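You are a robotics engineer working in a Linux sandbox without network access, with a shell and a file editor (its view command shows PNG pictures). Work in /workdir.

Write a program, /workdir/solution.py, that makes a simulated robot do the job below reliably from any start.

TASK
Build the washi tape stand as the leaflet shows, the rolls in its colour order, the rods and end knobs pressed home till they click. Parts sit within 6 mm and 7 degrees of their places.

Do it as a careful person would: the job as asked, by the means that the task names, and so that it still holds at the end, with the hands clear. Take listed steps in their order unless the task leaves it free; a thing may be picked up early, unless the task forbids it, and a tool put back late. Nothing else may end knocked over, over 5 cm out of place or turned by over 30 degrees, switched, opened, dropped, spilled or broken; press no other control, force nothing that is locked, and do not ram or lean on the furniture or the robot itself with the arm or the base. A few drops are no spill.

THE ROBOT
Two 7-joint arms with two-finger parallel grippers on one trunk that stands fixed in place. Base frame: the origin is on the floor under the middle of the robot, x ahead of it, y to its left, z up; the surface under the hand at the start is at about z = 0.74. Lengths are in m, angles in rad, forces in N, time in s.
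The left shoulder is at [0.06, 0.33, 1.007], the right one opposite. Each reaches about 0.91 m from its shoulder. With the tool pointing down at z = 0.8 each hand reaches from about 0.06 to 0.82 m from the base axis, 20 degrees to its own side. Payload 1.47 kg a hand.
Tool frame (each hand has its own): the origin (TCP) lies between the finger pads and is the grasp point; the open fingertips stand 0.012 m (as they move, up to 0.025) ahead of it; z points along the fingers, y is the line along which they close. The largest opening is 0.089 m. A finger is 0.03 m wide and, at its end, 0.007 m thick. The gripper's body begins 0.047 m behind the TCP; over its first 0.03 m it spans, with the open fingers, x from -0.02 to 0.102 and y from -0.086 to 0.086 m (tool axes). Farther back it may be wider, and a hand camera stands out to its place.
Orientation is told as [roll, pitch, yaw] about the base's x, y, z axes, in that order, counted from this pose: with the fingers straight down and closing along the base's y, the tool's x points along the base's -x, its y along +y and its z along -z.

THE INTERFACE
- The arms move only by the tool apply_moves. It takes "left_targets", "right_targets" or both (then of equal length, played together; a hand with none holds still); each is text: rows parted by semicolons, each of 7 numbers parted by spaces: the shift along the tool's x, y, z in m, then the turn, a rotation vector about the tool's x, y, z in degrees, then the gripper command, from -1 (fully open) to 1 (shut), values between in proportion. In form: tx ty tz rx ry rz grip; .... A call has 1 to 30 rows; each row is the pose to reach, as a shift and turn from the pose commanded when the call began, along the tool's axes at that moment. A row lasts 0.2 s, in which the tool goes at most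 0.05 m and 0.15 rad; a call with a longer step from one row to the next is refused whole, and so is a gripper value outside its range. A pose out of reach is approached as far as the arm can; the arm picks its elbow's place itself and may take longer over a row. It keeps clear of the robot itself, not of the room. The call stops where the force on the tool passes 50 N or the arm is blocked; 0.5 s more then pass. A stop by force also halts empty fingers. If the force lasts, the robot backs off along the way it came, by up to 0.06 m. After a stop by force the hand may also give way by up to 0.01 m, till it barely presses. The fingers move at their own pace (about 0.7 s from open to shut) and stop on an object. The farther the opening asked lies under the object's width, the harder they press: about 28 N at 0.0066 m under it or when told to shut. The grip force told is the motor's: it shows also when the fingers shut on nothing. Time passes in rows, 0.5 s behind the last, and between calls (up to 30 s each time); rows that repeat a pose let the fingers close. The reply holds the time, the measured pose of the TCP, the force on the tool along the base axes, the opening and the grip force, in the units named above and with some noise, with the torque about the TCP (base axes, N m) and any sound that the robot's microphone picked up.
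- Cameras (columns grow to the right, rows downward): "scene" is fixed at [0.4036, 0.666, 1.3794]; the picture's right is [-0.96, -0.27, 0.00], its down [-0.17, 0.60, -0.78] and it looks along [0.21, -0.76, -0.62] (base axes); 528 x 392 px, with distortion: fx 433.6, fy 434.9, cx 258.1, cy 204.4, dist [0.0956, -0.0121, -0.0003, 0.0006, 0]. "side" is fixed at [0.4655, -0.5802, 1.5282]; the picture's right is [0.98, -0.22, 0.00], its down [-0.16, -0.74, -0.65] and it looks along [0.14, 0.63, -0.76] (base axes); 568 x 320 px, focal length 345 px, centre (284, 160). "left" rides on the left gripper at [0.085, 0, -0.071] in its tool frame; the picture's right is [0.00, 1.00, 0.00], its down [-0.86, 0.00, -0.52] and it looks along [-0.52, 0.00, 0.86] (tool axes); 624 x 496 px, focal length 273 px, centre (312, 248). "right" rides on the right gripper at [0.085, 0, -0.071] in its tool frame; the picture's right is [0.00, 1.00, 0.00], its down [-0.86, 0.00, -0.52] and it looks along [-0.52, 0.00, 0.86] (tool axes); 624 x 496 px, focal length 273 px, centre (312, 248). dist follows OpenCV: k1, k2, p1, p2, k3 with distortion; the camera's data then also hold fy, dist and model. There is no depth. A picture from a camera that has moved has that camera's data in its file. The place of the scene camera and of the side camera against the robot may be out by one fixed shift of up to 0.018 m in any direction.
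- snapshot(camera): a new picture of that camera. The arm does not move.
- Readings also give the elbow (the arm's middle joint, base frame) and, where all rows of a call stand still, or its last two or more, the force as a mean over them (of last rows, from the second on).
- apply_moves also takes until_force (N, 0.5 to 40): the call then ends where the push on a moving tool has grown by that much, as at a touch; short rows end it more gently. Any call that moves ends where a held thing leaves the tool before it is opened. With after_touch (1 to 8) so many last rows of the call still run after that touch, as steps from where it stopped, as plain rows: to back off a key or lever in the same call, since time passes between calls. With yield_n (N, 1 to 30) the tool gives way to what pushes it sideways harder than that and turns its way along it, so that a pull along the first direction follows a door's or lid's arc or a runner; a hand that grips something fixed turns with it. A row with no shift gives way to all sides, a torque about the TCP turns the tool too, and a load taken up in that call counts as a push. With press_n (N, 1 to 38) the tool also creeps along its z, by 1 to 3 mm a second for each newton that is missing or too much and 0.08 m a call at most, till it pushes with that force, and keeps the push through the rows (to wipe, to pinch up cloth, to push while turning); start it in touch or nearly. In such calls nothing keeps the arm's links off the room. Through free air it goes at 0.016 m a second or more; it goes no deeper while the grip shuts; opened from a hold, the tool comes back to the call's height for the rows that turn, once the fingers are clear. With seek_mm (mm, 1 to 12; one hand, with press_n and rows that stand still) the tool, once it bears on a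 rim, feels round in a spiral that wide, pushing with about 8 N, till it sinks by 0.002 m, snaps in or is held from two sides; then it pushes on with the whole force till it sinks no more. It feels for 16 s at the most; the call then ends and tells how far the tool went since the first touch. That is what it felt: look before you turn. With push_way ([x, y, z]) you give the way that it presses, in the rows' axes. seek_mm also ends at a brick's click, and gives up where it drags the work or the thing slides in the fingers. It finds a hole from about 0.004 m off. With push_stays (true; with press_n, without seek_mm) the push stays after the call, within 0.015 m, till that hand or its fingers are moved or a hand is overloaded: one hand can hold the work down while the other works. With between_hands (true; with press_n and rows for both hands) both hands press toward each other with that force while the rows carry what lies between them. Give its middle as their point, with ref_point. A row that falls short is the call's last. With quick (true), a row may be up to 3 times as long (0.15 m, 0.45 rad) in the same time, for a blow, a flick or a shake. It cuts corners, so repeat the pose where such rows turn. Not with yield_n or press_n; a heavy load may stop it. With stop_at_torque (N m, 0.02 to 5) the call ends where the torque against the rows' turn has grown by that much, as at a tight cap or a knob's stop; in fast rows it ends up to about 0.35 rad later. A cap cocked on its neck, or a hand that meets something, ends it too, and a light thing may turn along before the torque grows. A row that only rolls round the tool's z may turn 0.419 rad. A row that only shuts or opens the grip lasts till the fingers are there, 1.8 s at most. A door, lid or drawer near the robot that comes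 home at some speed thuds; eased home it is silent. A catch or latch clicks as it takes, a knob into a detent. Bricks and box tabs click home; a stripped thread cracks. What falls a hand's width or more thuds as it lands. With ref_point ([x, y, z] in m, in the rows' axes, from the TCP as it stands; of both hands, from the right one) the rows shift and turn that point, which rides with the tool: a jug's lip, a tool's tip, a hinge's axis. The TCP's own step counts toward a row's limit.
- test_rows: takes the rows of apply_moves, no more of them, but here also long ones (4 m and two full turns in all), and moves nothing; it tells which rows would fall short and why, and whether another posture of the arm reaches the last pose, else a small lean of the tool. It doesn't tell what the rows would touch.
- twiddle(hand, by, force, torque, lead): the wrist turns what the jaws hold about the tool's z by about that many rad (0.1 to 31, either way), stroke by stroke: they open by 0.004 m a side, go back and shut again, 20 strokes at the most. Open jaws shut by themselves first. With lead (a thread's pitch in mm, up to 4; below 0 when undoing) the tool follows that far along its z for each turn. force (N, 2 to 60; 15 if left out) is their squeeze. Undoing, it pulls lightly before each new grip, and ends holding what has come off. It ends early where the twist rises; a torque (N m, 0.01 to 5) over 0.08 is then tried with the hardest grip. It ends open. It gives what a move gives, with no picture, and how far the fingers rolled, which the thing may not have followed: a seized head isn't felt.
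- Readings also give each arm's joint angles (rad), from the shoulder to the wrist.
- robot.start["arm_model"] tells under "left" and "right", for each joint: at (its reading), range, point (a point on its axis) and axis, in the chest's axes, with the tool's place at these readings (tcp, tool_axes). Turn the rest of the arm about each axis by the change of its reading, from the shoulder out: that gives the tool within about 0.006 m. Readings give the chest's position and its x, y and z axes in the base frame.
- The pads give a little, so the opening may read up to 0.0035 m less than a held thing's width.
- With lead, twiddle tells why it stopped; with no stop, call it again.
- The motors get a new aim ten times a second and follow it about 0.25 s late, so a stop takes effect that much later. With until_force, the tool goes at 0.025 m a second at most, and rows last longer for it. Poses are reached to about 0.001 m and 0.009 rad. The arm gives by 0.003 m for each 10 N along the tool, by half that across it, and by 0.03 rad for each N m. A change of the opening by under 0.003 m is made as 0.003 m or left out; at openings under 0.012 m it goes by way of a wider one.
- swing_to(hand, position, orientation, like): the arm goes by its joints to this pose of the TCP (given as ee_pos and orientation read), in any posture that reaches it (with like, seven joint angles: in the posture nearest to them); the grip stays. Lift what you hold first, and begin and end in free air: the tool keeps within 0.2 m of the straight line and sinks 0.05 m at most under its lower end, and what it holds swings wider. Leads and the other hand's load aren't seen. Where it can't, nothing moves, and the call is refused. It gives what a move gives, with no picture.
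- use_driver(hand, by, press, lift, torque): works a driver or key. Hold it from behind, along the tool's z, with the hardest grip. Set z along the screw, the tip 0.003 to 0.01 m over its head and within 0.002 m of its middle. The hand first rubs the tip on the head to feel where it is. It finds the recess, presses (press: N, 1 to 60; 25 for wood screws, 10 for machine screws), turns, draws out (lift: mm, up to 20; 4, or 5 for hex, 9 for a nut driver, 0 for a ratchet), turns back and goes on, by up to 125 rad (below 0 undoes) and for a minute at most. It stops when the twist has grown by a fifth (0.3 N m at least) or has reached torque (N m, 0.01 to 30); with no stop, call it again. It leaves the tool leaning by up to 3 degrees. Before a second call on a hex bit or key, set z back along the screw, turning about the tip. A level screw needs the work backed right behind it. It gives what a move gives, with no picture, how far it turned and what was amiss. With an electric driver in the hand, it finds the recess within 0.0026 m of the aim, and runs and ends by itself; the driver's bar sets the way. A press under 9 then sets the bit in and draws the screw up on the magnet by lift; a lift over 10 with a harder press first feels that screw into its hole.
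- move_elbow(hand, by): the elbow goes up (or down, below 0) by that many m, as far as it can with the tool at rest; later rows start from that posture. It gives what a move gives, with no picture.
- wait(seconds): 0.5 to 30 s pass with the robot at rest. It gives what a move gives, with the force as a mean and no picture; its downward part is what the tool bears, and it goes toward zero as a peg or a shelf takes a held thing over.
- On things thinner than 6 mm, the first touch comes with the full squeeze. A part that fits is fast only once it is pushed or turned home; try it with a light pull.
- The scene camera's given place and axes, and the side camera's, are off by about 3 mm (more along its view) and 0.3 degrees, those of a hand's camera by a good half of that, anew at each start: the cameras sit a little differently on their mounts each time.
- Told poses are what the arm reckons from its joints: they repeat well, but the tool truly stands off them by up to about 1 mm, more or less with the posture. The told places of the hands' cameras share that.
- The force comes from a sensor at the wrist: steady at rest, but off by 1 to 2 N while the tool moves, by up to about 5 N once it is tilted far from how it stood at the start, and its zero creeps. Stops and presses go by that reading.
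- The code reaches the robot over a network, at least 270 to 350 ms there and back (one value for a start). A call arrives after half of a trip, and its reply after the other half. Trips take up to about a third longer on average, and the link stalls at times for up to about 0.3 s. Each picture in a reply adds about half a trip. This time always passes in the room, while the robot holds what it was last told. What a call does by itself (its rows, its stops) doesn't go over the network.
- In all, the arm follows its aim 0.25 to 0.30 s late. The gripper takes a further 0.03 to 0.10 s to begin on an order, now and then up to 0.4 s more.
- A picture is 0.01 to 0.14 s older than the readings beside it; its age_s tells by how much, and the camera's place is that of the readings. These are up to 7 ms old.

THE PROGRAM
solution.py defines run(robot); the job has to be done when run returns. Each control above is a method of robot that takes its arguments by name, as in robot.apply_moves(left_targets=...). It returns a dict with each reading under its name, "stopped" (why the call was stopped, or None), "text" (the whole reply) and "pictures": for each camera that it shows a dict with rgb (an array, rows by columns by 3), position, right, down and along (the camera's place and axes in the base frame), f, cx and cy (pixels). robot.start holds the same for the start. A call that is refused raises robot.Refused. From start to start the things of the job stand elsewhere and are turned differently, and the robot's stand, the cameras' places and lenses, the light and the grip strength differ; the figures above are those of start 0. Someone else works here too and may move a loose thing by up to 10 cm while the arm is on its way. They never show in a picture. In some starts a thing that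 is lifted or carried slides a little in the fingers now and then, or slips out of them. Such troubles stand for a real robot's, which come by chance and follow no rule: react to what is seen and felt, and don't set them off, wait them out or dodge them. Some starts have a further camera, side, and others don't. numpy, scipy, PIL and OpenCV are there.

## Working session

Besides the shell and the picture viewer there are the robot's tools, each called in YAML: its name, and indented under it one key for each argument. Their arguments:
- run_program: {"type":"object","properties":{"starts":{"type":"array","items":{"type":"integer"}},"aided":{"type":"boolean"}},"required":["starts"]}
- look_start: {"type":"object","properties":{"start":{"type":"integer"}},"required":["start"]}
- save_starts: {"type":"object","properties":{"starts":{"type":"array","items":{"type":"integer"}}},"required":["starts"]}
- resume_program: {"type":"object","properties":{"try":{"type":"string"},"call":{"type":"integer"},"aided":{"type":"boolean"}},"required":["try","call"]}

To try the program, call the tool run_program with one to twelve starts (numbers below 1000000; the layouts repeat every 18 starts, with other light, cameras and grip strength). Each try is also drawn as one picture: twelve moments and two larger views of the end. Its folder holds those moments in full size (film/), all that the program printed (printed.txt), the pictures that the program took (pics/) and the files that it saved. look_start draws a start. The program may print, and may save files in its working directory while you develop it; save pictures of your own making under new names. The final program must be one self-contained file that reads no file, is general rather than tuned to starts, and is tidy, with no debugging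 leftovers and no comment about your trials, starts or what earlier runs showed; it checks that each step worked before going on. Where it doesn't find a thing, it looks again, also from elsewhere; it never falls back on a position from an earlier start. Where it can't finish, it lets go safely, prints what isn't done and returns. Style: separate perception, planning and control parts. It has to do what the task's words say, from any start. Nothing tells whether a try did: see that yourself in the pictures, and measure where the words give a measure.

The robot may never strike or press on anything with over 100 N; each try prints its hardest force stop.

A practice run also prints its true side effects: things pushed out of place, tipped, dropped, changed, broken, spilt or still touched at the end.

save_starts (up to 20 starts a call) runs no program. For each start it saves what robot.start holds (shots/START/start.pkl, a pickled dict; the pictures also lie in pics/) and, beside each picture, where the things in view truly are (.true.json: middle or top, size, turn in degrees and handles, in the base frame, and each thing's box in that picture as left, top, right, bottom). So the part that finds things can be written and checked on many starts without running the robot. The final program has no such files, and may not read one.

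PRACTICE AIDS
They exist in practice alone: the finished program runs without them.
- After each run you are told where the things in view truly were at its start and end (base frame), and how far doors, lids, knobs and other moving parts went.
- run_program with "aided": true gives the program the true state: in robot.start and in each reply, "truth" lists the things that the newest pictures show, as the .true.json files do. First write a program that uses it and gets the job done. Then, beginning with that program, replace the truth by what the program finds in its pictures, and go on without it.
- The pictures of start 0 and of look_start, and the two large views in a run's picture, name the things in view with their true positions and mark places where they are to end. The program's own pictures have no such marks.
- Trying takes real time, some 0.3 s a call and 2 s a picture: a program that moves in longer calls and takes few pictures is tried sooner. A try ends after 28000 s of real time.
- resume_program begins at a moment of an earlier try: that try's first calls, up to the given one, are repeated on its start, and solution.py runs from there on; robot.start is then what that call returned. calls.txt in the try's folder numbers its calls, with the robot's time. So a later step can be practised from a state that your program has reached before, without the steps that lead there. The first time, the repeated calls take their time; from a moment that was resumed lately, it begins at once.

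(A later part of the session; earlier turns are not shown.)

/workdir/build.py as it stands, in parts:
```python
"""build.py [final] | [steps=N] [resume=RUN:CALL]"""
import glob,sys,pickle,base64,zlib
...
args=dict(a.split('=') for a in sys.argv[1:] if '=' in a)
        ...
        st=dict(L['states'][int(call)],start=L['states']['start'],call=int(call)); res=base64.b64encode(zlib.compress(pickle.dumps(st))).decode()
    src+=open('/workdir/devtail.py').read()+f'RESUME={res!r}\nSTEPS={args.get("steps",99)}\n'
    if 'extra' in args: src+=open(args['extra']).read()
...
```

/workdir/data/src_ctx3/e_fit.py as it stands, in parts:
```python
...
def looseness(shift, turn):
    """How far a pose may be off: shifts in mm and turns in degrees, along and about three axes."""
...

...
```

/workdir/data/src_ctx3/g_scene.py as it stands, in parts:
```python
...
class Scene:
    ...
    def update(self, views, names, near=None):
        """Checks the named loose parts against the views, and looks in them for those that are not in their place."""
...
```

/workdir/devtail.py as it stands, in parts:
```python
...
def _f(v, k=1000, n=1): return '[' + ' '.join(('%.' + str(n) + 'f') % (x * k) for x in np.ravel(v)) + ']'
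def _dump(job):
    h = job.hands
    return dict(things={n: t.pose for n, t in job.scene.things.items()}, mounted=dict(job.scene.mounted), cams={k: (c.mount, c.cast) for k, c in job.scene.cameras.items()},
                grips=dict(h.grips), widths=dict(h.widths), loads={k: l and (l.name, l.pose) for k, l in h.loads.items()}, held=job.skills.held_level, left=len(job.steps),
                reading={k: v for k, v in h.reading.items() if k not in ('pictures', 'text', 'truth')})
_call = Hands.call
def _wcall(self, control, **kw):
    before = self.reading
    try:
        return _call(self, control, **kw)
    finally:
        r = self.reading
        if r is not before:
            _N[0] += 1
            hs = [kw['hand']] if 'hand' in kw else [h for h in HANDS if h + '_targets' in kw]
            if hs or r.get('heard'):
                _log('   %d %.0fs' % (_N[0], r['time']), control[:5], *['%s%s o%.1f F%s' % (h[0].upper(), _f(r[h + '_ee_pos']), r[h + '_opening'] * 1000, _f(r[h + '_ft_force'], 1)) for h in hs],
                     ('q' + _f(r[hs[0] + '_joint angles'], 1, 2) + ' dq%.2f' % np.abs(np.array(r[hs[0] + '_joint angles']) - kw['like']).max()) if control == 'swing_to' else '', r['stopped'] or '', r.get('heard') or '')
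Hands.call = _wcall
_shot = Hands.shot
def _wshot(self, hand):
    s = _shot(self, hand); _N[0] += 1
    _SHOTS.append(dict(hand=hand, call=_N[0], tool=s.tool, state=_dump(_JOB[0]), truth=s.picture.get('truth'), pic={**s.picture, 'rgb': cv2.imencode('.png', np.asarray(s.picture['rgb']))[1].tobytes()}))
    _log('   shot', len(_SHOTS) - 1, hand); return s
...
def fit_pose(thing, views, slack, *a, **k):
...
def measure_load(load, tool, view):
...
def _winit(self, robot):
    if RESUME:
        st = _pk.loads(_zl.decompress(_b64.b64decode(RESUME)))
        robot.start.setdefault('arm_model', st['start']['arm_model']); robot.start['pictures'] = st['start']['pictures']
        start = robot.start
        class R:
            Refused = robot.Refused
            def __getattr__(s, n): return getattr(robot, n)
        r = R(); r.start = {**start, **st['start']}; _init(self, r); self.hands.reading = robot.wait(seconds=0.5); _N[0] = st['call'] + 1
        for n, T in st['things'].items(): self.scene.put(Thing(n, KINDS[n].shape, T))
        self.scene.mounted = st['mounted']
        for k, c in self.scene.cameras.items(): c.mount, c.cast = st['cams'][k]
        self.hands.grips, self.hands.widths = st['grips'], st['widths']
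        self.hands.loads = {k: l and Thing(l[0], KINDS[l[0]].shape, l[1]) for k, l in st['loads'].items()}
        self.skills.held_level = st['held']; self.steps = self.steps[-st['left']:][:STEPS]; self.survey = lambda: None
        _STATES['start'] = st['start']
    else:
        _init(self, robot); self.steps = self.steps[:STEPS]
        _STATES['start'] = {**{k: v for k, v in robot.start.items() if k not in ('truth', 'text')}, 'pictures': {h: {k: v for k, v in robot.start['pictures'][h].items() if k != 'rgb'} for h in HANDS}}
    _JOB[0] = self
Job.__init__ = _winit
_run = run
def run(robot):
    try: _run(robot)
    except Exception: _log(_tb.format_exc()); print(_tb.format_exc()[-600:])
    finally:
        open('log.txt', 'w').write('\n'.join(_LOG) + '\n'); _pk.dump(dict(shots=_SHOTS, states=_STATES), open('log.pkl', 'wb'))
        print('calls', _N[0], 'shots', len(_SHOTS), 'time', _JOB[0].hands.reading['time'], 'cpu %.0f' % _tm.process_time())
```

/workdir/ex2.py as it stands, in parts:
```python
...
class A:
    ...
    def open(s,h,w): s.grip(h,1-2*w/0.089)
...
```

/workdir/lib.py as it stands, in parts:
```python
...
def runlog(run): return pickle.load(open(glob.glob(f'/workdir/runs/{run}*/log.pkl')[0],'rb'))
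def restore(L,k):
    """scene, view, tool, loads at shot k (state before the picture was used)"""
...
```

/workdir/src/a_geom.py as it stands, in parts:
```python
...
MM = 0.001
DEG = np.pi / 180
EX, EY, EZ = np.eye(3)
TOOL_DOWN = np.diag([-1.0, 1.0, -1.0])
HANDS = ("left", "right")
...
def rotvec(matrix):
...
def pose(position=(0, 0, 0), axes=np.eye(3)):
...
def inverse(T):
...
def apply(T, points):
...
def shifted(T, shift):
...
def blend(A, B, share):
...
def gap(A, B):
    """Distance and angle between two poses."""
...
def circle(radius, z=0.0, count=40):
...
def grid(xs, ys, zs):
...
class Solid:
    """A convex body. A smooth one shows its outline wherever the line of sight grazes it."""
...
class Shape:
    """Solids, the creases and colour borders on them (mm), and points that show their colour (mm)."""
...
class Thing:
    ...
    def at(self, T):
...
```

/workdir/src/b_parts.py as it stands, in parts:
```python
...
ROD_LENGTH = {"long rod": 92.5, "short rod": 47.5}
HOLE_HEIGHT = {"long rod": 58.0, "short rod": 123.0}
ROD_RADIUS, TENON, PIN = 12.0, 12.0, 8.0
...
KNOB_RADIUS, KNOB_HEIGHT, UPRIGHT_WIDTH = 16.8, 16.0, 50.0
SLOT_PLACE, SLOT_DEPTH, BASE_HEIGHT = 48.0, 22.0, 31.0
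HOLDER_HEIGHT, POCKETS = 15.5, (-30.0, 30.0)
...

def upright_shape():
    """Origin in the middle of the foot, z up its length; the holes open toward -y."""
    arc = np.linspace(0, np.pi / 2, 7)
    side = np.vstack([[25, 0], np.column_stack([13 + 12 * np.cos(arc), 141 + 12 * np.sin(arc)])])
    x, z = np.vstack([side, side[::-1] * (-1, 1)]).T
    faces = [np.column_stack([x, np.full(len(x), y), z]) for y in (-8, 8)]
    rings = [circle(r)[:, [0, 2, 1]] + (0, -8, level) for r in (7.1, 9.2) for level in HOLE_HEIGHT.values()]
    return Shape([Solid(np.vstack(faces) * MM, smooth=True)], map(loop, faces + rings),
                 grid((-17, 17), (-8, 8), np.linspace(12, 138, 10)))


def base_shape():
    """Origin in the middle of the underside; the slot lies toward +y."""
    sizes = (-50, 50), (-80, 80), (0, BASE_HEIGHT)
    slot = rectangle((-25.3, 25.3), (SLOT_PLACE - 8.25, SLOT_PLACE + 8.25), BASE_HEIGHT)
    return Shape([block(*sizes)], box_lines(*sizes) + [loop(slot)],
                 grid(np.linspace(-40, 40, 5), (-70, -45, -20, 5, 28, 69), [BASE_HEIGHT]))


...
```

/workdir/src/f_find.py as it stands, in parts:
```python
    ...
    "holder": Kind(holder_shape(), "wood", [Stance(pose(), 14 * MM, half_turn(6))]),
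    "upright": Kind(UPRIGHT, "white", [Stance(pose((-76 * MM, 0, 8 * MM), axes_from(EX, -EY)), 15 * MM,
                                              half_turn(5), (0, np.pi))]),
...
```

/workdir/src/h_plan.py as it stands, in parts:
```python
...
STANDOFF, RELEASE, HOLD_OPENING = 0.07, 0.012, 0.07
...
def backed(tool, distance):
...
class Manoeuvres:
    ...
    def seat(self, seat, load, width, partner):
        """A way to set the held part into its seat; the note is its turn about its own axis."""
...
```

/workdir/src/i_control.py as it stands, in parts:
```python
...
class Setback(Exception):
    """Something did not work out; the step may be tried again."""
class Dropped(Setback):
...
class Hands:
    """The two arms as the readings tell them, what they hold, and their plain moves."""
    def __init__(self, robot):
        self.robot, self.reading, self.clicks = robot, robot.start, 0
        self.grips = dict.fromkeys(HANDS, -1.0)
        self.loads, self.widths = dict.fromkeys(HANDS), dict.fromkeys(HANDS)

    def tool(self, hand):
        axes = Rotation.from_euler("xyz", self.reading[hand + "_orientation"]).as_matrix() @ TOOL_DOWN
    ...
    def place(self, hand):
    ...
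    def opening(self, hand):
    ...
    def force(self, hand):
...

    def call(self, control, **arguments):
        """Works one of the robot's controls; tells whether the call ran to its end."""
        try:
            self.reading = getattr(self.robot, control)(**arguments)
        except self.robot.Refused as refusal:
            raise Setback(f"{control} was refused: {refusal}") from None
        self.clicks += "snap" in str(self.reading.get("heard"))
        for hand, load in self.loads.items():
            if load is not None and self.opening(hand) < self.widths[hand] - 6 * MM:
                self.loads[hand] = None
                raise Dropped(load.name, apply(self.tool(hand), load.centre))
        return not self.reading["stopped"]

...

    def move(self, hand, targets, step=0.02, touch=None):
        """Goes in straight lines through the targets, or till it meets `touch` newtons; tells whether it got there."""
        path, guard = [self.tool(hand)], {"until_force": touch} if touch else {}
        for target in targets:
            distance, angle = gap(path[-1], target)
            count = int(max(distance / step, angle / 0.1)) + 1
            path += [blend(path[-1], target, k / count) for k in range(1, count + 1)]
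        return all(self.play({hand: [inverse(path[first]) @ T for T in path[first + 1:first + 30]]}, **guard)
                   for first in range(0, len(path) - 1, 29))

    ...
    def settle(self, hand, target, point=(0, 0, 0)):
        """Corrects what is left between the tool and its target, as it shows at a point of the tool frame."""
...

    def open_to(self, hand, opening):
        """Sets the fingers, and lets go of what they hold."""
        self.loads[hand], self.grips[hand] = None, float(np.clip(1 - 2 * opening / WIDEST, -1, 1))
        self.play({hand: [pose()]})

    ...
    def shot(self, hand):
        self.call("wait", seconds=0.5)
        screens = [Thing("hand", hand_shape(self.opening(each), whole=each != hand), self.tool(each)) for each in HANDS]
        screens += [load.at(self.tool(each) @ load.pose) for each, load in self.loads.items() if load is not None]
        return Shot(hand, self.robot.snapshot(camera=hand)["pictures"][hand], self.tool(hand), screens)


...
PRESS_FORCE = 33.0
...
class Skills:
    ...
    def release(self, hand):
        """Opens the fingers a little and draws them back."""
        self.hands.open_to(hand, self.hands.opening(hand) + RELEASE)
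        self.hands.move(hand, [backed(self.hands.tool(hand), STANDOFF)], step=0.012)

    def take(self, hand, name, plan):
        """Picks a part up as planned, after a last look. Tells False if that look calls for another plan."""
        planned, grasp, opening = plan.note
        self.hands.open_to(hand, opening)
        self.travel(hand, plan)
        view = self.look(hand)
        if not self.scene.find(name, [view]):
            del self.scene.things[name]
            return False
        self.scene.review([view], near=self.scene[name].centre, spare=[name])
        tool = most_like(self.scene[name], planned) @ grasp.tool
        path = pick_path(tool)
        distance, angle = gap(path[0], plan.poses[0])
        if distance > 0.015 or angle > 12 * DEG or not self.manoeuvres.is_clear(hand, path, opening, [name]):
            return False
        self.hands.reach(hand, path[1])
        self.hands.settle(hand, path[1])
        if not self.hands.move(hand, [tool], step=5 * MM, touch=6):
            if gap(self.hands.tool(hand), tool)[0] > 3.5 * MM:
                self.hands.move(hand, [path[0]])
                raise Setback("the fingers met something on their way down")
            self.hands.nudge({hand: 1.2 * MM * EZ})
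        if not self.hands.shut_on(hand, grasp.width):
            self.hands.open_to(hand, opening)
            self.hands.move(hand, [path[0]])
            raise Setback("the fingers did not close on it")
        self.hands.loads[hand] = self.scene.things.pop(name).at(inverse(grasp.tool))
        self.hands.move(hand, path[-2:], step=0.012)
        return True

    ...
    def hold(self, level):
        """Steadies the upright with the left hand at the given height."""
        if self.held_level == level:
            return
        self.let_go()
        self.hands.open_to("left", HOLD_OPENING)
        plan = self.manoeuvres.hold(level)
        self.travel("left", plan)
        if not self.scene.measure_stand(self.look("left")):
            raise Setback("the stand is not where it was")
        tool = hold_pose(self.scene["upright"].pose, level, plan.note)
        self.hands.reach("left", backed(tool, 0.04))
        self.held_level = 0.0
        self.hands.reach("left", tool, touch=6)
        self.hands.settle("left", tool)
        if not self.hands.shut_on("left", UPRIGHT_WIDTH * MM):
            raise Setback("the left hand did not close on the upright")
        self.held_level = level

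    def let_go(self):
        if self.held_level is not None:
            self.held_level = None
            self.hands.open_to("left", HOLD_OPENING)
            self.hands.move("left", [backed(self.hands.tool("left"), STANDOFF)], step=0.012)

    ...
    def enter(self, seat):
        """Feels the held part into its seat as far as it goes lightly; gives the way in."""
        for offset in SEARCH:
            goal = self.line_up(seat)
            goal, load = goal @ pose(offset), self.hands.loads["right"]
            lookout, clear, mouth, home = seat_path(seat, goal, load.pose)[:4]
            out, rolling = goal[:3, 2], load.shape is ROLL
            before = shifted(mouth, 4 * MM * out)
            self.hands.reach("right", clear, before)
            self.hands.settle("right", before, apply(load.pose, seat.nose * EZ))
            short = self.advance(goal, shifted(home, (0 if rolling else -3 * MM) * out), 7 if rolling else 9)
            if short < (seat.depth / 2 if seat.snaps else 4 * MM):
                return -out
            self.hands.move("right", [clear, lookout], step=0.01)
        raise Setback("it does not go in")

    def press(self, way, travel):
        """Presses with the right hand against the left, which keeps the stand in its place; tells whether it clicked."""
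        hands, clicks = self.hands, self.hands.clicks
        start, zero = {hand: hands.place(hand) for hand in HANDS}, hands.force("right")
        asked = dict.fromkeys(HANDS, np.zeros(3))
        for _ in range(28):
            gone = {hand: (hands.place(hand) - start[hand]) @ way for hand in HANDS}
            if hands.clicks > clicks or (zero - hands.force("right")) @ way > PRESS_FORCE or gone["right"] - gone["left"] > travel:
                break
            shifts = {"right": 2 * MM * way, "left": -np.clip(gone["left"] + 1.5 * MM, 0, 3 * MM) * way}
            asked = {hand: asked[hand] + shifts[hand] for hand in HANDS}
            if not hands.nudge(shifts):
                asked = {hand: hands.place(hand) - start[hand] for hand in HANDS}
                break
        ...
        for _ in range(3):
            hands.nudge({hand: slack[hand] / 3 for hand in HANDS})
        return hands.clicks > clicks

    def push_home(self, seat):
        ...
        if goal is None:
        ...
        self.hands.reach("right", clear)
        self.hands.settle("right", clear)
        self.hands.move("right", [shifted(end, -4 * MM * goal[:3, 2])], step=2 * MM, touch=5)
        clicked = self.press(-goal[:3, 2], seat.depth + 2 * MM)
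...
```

View /workdir/v/a.png

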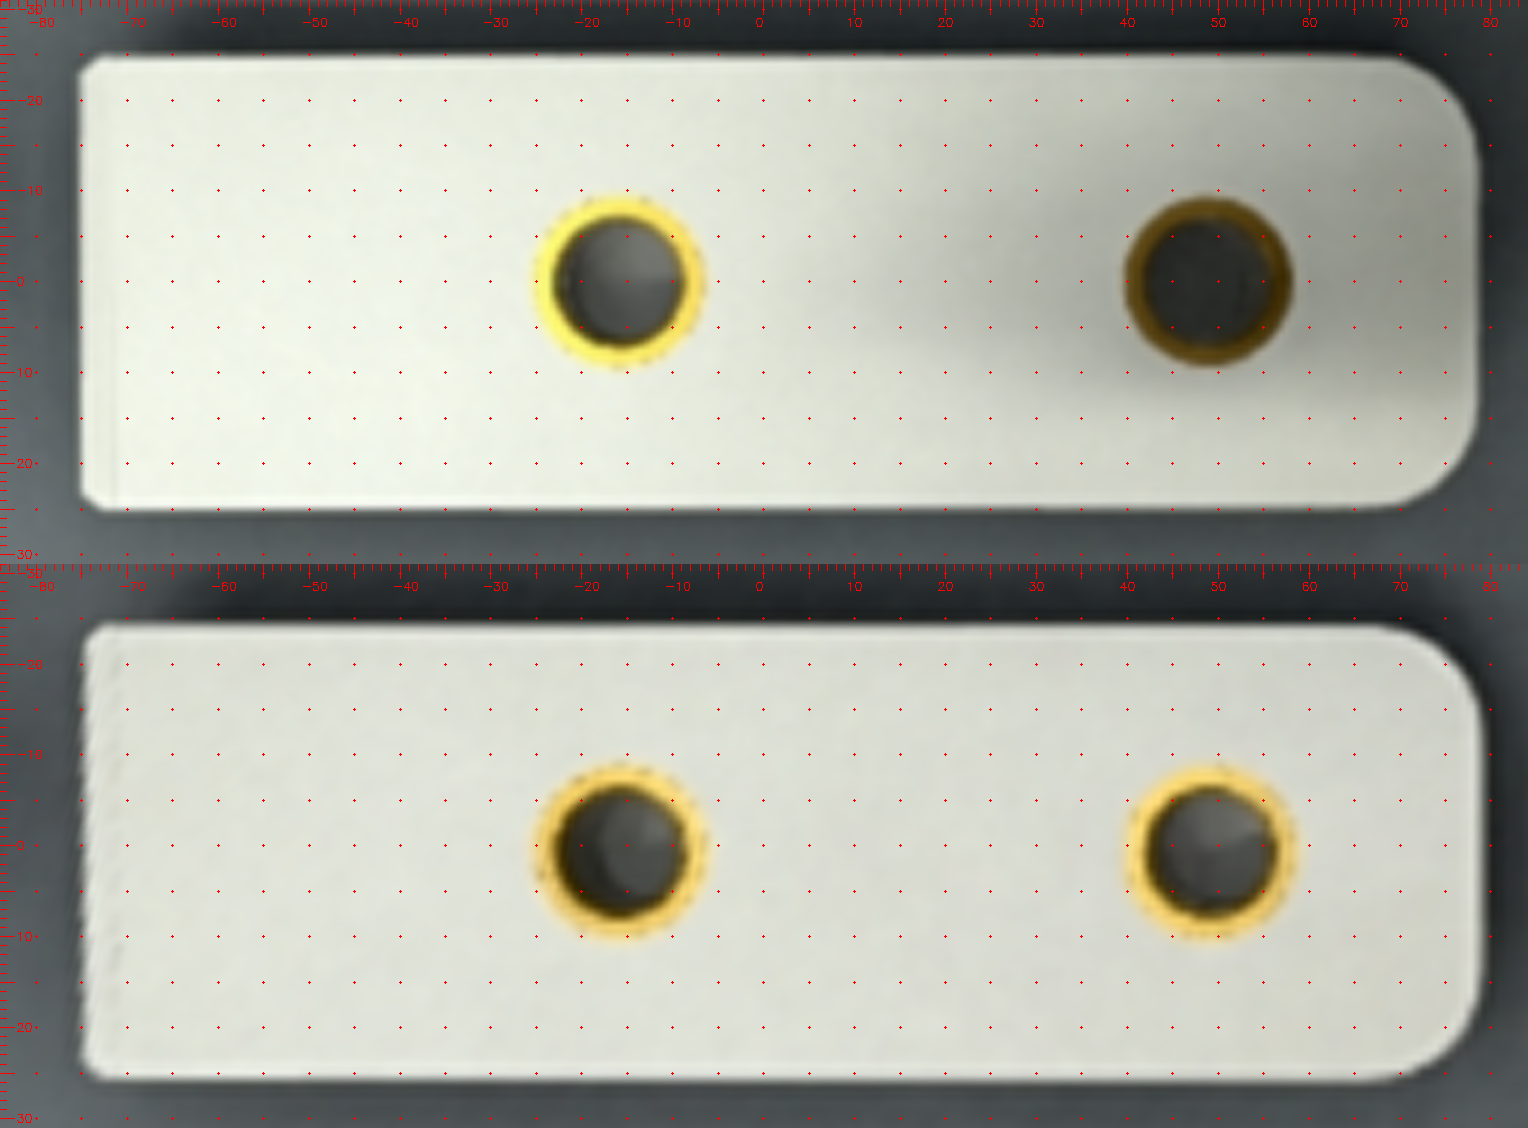

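```bash
cd /workdir; cat > ed.py <<'EOF'
def sub(f,a,b):
    import glob
    f=f if '/' in f or f.endswith('.py') else glob.glob(f'/workdir/src/{f}_*.py')[0]
    s=open(f).read(); assert s.count(a)==1,(f,s.count(a),a); open(f,'w').write(s.replace(a,b))
def between(f,a,b,new):
    import glob
    f=f if '/' in f or f.endswith('.py') else glob.glob(f'/workdir/src/{f}_*.py')[0]
    s=open(f).read(); i=s.index(a); j=s.index(b,i+1) if b else len(s); open(f,'w').write(s[:i]+new+s[j:])
EOF
python3 - <<'EOF'
from ed import *
sub('b','{"long rod": 58.0, "short rod": 123.0}','{"long rod": 60.0, "short rod": 125.0}')
sub('b','48.0, 22.0, 31.0','48.0, 24.0, 31.0')
between('b','def upright_shape','def base_shape','''def upright_shape():
    """Origin in the middle of the tapered foot, z up its length; the holes open toward -y."""
    arc = np.linspace(0, np.pi / 2, 7)
    side = np.vstack([(23.2, 0), (25, 3), np.column_stack([13 + 12 * np.cos(arc), 142.8 + 12 * np.sin(arc)])])
    x, z = np.vstack([side, side[::-1] * (-1, 1)]).T
    faces = [np.column_stack([x, y * np.where(z > 0, 8, 6.2), z]) for y in (-1, 1)]
    rings = [circle(r)[:, [0, 2, 1]] + (0, -8, level) for r in (7.1, 9.2) for level in HOLE_HEIGHT.values()]
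    return Shape([Solid(np.vstack(faces) * MM, smooth=True)], map(loop, faces + rings),
                 grid((-17, 17), (-8, 8), np.linspace(12, 138, 10)))


''')
sub('f','pose((-76 * MM, 0, 8 * MM)','pose((-77 * MM, 0, 8 * MM)')
sub('i','''        self.loads, self.widths = dict.fromkeys(HANDS), dict.fromkeys(HANDS)
''','''        self.loads, self.widths = dict.fromkeys(HANDS), dict.fromkeys(HANDS)
        self.aims = {hand: self.tool(hand) for hand in HANDS}
''')
between('i','    def call(self','    def open_to','''    def call(self, control, aims, **arguments):
        """Works one of the robot's controls, which leaves hands with new aims; tells whether it ran to its end."""
        try:
            self.reading = getattr(self.robot, control)(**arguments)
        except self.robot.Refused as refusal:
            raise Setback(f"{control} was refused: {refusal}") from None
        self.aims.update({hand: self.tool(hand) for hand in aims} if self.reading["stopped"] else aims)
        self.clicks += "snap" in str(self.reading.get("heard"))
        for hand, load in self.loads.items():
            if load is not None and self.opening(hand) < self.widths[hand] - 6 * MM:
                self.loads[hand] = None
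                raise Dropped(load.name, apply(self.tool(hand), load.centre))
        return not self.reading["stopped"]

    def play(self, paths, **options):
        """Plays a row for each pose in the paths of the hands named."""
        def row(hand, T):
            step = inverse(self.aims[hand]) @ T
            return " ".join(f"{value:.5f}" for value in (*step[:3, 3], *rotvec(step[:3, :3]) / DEG, self.grips[hand]))

        rows = {hand + "_targets": "; ".join(row(hand, T) for T in path) for hand, path in paths.items()}
        return self.call("apply_moves", {hand: path[-1] for hand, path in paths.items()}, **rows, **options)

    def nudge(self, shifts):
        """Shifts the aims of hands."""
        return self.play({hand: [shifted(self.aims[hand], shift)] for hand, shift in shifts.items()})

    def move(self, hand, targets, step=0.02, touch=None):
        """Goes in straight lines through the targets, or till it meets `touch` newtons; tells whether it got there."""
        path, guard = [self.aims[hand]], {"until_force": touch} if touch else {}
        for target in targets:
            distance, angle = gap(path[-1], target)
            count = int(max(distance / step, angle / 0.1)) + 1
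            path += [blend(path[-1], target, k / count) for k in range(1, count + 1)]
        return all(self.play({hand: path[first:first + 30]}, **guard) for first in range(1, len(path), 30))

    def reach(self, hand, *targets, touch=None):
        """Goes through free air; it is a setback if the hand does not get there."""
        if not self.move(hand, targets, touch=touch) or gap(self.tool(hand), targets[-1])[0] > 6 * MM:
            raise Setback(f"the {hand} hand was held up on its way")

    def swing(self, hand, tool, posture):
        with warnings.catch_warnings():
            warnings.simplefilter("ignore")
            orientation = Rotation.from_matrix(tool[:3, :3] @ TOOL_DOWN).as_euler("xyz")
        if not self.call("swing_to", {hand: tool}, hand=hand, position=tool[:3, 3].tolist(),
                         orientation=orientation.tolist(), like=posture.tolist()):
            raise Setback(f"the {hand} arm was stopped: {self.reading['stopped']}")

''')
sub('i','self.play({hand: [pose()]})','self.play({hand: [self.aims[hand]]})')
sub('i','self.call("wait", seconds=0.5)','self.call("wait", {}, seconds=0.5)')
sub('i','        self.hands.settle(hand, path[1])\n','')
sub('i','''        self.hands.reach(hand, path[1])
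        if not self.hands.move(hand, [tool], step=5 * MM, touch=6):''','''        if not self.hands.move(hand, [path[1], tool], step=5 * MM, touch=6):''')
sub('i','''        self.hands.reach("left", backed(tool, 0.04))
        self.held_level = 0.0
        self.hands.reach("left", tool, touch=6)
        self.hands.settle("left", tool)
''','''        self.held_level = 0.0
        self.hands.reach("left", backed(tool, 0.05), tool, touch=6)
''')
sub('i','''            self.hands.settle("right", before, apply(load.pose, seat.nose * EZ))
''','')
sub('i','''        self.hands.settle("right", clear)
''','')
between('i','        start, zero = {hand','        return hands.clicks > clicks','''        start, zero = {hand: hands.place(hand) for hand in HANDS}, hands.force("right")
        for _ in range(28):
            gone = {hand: (hands.place(hand) - start[hand]) @ way for hand in HANDS}
            if hands.clicks > clicks or (zero - hands.force("right")) @ way > PRESS_FORCE or gone["right"] - gone["left"] > travel:
                break
            if not hands.nudge({"right": 2 * MM * way, "left": -np.clip(gone["left"] + 1.5 * MM, 0, 3 * MM) * way}):
                break
        hands.relax(way)
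''')
sub('i','''    def move(self, hand, targets''','''    def relax(self, way):
        """Takes back the strain with which the two hands press against each other along the way."""
        strains = {hand: ((self.aims[hand][:3, 3] - self.place(hand)) @ way) * way for hand in HANDS}
        self.play({hand: [shifted(self.aims[hand], -k / 5 * strains[hand]) for k in range(1, 6)] for hand in HANDS})

    def move(self, hand, targets''')
sub('i','backed(self.hands.tool(hand), STANDOFF)','backed(self.hands.aims[hand], STANDOFF)')
sub('i','backed(self.hands.tool("left"), STANDOFF)','backed(self.hands.aims["left"], STANDOFF)')
sub('devtail.py','def _wcall(self, control, **kw):\n    before = self.reading\n','def _wcall(self, control, aims, **kw):\n    before = self.reading\n    if before["time"] > CAP: raise RuntimeError("dev time cap")\n')
sub('devtail.py','return _call(self, control, **kw)','return _call(self, control, aims, **kw)')
sub('devtail.py',"""'%s%s o%.1f F%s' % (h[0].upper(), _f(r[h + '_ee_pos']), r""","""'%s%s e%s o%.1f F%s' % (h[0].upper(), _f(r[h + '_ee_pos']), _f(self.place(h) - self.aims[h][:3, 3]), r""")
sub('devtail.py',"r['stopped'] or ''","(r['stopped'] or '').replace('the force on the tool changed by as much as was asked', 'TOUCH')[:110].split(';')[0]")
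sub('devtail.py',"reading={k: v","aims=dict(h.aims), reading={k: v")
sub('devtail.py',"        self.hands.grips, self.hands.widths = st['grips'], st['widths']","        self.hands.grips, self.hands.widths, self.hands.aims = st['grips'], st['widths'], st['aims']")
sub('devtail.py',"s = _shot(self, hand); _N[0] += 1","_TR.clear(); s = _shot(self, hand); _N[0] += 1")
sub('devtail.py',"truth=s.picture.get('truth')","truth=_TR.get('t')")
sub('devtail.py',"_shot = Hands.shot","_shot = Hands.shot; _TR = {}")
sub('devtail.py',"    _JOB[0] = self\n","""    _JOB[0] = self
    class _R:
        Refused = robot.Refused
        def __getattr__(s, n): return getattr(robot, n)
        def snapshot(s, **k):
            r = robot.snapshot(**k); _TR['t'] = r.get('truth'); return r
    self.hands.robot = _R()
""")
sub('build.py',"""\\nSTEPS=""","""\\nCAP={args.get("cap",2000)}\\nSTEPS=""")
EOF
python3 - <<'EOF'
from lib import *
L=runlog('021')
for k in (9,10,11,140//10):
    sc,view,H,shot=restore(L,k); l0=H.loads['right']; l=measure_load(l0,shot.tool,view)
    f=fit_pose(l.at(shot.tool@l.pose),[view],looseness(0.1,0.1),reaches=(1,1))
    print(k,(shot.tool@l.pose)[:3,3],rotvec((shot.tool@l.pose)[:3,:3])/DEG,f.support)
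EOF
python3 build.py steps=4 cap=420
```

```text
9 [0.5507 0.0489 0.8083] [ 0.2004 -0.0777  0.3868] 0.0
10 [0.5498 0.0509 0.8078] [ 0.8079 -0.4304  0.3597] 0.0
11 [0.5497 0.0512 0.8072] [ 1.2374 -0.4329 -0.2589] 0.0
14 [0.5487 0.0524 0.8077] [ 1.1786 -0.42   -0.2406] 0.0
```

```bash
cd /workdir && ls && wc -l src/* && cat build.py devtail.py ed.py && ls runs | tail -5
```

```text
build.py
data
dev.py
devtail.py
dims.py
ed.py
ex2.py
ex_head.py
exp.py
exp_rod.py
lib.py
mk_scenes.py
mk_scenes2.py
mont.py
ov.py
pics
rect.py
runs
shots
solution.py
src
start0
t1.py
t2.py
t3.py
t4.py
t5.py
t6.py
t7.py
t8.py
t9.py
t_kin.py
top.py
truthlib.py
v
x1.py
  188 src/a_geom.py
   91 src/b_parts.py
   58 src/c_hand.py
   59 src/d_kin.py
  130 src/e_fit.py
  273 src/f_find.py
  188 src/g_scene.py
  470 src/h_plan.py
  301 src/i_control.py
  166 src/j_job.py
 1924 total
"""build.py [final] | [steps=N] [resume=RUN:CALL]"""
import glob,sys,pickle,base64,zlib
src=''.join(open(f).read() for f in sorted(glob.glob('/workdir/src/*.py')))
args=dict(a.split('=') for a in sys.argv[1:] if '=' in a)
if 'final' not in sys.argv:
    res=''
    if 'resume' in args:
        run,call=args['resume'].split(':'); L=pickle.load(open(glob.glob(f'/workdir/runs/{run}*/log.pkl')[0],'rb'))
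        st=dict(L['states'][int(call)],start=L['states']['start'],call=int(call)); res=base64.b64encode(zlib.compress(pickle.dumps(st))).decode()
    src+=open('/workdir/devtail.py').read()+f'RESUME={res!r}\nCAP={args.get("cap",2000)}\nSTEPS={args.get("steps",99)}\n'
    if 'extra' in args: src+=open(args['extra']).read()
compile(src,'solution.py','exec'); open('/workdir/solution.py','w').write(src)


# ---- DEV ----
import pickle as _pk, time as _tm, traceback as _tb, base64 as _b64, zlib as _zl
np.set_printoptions(precision=4, suppress=True, linewidth=200)
_LOG = []; _SHOTS = []; _JOB = [None]; _N = [0]; _STATES = {}
def _log(*a): _LOG.append(' '.join(str(x) for x in a))
def _f(v, k=1000, n=1): return '[' + ' '.join(('%.' + str(n) + 'f') % (x * k) for x in np.ravel(v)) + ']'
def _dump(job):
    h = job.hands
    return dict(things={n: t.pose for n, t in job.scene.things.items()}, mounted=dict(job.scene.mounted), cams={k: (c.mount, c.cast) for k, c in job.scene.cameras.items()},
                grips=dict(h.grips), widths=dict(h.widths), loads={k: l and (l.name, l.pose) for k, l in h.loads.items()}, held=job.skills.held_level, left=len(job.steps),
                aims=dict(h.aims), reading={k: v for k, v in h.reading.items() if k not in ('pictures', 'text', 'truth')})
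_call = Hands.call
def _wcall(self, control, aims, **kw):
    before = self.reading
    if before["time"] > CAP: raise RuntimeError("dev time cap")
    try:
        return _call(self, control, aims, **kw)
    finally:
        r = self.reading
        if r is not before:
            _N[0] += 1
            hs = [kw['hand']] if 'hand' in kw else [h for h in HANDS if h + '_targets' in kw]
            if hs or r.get('heard'):
                _log('   %d %.0fs' % (_N[0], r['time']), control[:5], *['%s%s e%s o%.1f F%s' % (h[0].upper(), _f(r[h + '_ee_pos']), _f(self.place(h) - self.aims[h][:3, 3]), r[h + '_opening'] * 1000, _f(r[h + '_ft_force'], 1)) for h in hs],
                     ('q' + _f(r[hs[0] + '_joint angles'], 1, 2) + ' dq%.2f' % np.abs(np.array(r[hs[0] + '_joint angles']) - kw['like']).max()) if control == 'swing_to' else '', (r['stopped'] or '').replace('the force on the tool changed by as much as was asked', 'TOUCH')[:110].split(';')[0], r.get('heard') or '')
Hands.call = _wcall
_shot = Hands.shot; _TR = {}
def _wshot(self, hand):
    _TR.clear(); s = _shot(self, hand); _N[0] += 1
    _SHOTS.append(dict(hand=hand, call=_N[0], tool=s.tool, state=_dump(_JOB[0]), truth=_TR.get('t'), pic={**s.picture, 'rgb': cv2.imencode('.png', np.asarray(s.picture['rgb']))[1].tobytes()}))
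    _log('   shot', len(_SHOTS) - 1, hand); return s
Hands.shot = _wshot
def _wrap(cls, name, show=lambda a, r: '', enter=True):
    fn = getattr(cls, name)
    def w(self, *a, **k):
        tag = [x.part if isinstance(x, Seat) else x for x in a if isinstance(x, (str, Seat, float))]
        if enter: _log(name, *tag)
        t = _tm.process_time(); r = fn(self, *a, **k); s = show((self, *a), r)
        if s: _log('  ->', name, *tag, s, 'cpu%.1f' % (_tm.process_time() - t))
        return r
    setattr(cls, name, w)
for _n in ('fetch', 'relay', 'search', 'sweep', 'leave'): _wrap(Job, _n)
for _n in ('lay_down', 'hold', 'enter', 'release', 'push_home'): _wrap(Skills, _n)
_wrap(Skills, 'take', lambda a, r: '%s cost %.1f open %.0f' % (r, a[3].cost, a[3].note[2] * 1000))
_wrap(Skills, 'press', lambda a, r: str(r))
_wrap(Skills, 'advance', lambda a, r: 'short %.1f' % (r * 1000), False)
_wrap(Scene, 'shows_mounted', lambda a, r: str(r), False)
_wrap(Planner, 'route', lambda a, r: 'none' if r is None else (len(r) > 2) * ('%d pieces' % len(r)), False)
_fit = fit_pose; _FITS = []
def fit_pose(thing, views, slack, *a, **k):
    r = _fit(thing, views, slack, *a, **k); _FITS.append((thing, r)); del _FITS[:-40]; return r
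def _fits(n):
    return ' | '.join('%s d%s t%s s%.2f n%d' % (t.name, _f(apply(r.pose, t.shape.centre) - t.centre), _f(rotvec(r.pose[:3, :3] @ t.pose[:3, :3].T), 1 / DEG), r.support, r.count) for t, r in _FITS[-n:])
_wrap(Scene, 'measure_stand', lambda a, r: _fits(1), False)
_wrap(Scene, 'measure_seat', lambda a, r: _fits(1), False)
_ml = measure_load
def measure_load(load, tool, view):
    _FITS.clear(); r = _ml(load, tool, view)
    _log('  -> load', load.name, 'tries', len(_FITS), 'best %.2f' % max(f.support for _, f in _FITS), None if r is None else 'd%s t%s' % (_f(r.centre - load.centre), _f(rotvec(r.pose[:3, :3] @ load.pose[:3, :3].T), 1 / DEG))); return r
_find = Scene.find; _loc = locate; _M = [0]
def locate(*a, **k):
    r = _loc(*a, **k); _M.append(r[1]); return r
def _wfind(self, name, views, *a):
    old = self.things.get(name); _M.clear(); r = _find(self, name, views, *a)
    if not a or r: _log('  -> find', name, r, _f(_M, 1, 2), (_f(self[name].centre) + ('' if old is None else ' moved' + _f(self[name].centre - old.centre))) if r else '')
    return r
Scene.find = _wfind
_mount = Job.mount
def _wmount(self, seat):
    _log('== MOUNT', seat.part, 'after call', _N[0]); _STATES[_N[0]] = _dump(self)
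    try: return _mount(self, seat)
    except Exception as e: _log('!! ', repr(e)); raise
Job.mount = _wmount
_init = Job.__init__
def _winit(self, robot):
    if RESUME:
        st = _pk.loads(_zl.decompress(_b64.b64decode(RESUME)))
        robot.start.setdefault('arm_model', st['start']['arm_model']); robot.start['pictures'] = st['start']['pictures']
        start = robot.start
        class R:
            Refused = robot.Refused
            def __getattr__(s, n): return getattr(robot, n)
        r = R(); r.start = {**start, **st['start']}; _init(self, r); self.hands.reading = robot.wait(seconds=0.5); _N[0] = st['call'] + 1
        for n, T in st['things'].items(): self.scene.put(Thing(n, KINDS[n].shape, T))
        self.scene.mounted = st['mounted']
        for k, c in self.scene.cameras.items(): c.mount, c.cast = st['cams'][k]
        self.hands.grips, self.hands.widths, self.hands.aims = st['grips'], st['widths'], st['aims']
        self.hands.loads = {k: l and Thing(l[0], KINDS[l[0]].shape, l[1]) for k, l in st['loads'].items()}
        self.skills.held_level = st['held']; self.steps = self.steps[-st['left']:][:STEPS]; self.survey = lambda: None
        _STATES['start'] = st['start']
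    else:
        _init(self, robot); self.steps = self.steps[:STEPS]
        _STATES['start'] = {**{k: v for k, v in robot.start.items() if k not in ('truth', 'text')}, 'pictures': {h: {k: v for k, v in robot.start['pictures'][h].items() if k != 'rgb'} for h in HANDS}}
    _JOB[0] = self
    class _R:
        Refused = robot.Refused
        def __getattr__(s, n): return getattr(robot, n)
        def snapshot(s, **k):
            r = robot.snapshot(**k); _TR['t'] = r.get('truth'); return r
    self.hands.robot = _R()
Job.__init__ = _winit
_run = run
def run(robot):
    try: _run(robot)
    except Exception: _log(_tb.format_exc()); print(_tb.format_exc()[-600:])
    finally:
        open('log.txt', 'w').write('\n'.join(_LOG) + '\n'); _pk.dump(dict(shots=_SHOTS, states=_STATES), open('log.pkl', 'wb'))
        print('calls', _N[0], 'shots', len(_SHOTS), 'time', _JOB[0].hands.reading['time'], 'cpu %.0f' % _tm.process_time())
def sub(f,a,b):
    import glob
    f=f if '/' in f or f.endswith('.py') else glob.glob(f'/workdir/src/{f}_*.py')[0]
    s=open(f).read(); assert s.count(a)==1,(f,s.count(a),a); open(f,'w').write(s.replace(a,b))
def between(f,a,b,new):
    import glob
    f=f if '/' in f or f.endswith('.py') else glob.glob(f'/workdir/src/{f}_*.py')[0]
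    s=open(f).read(); i=s.index(a); j=s.index(b,i+1) if b else len(s); open(f,'w').write(s[:i]+new+s[j:])
019_start9
020_start10
020_start3
021_start7
022_start7
```

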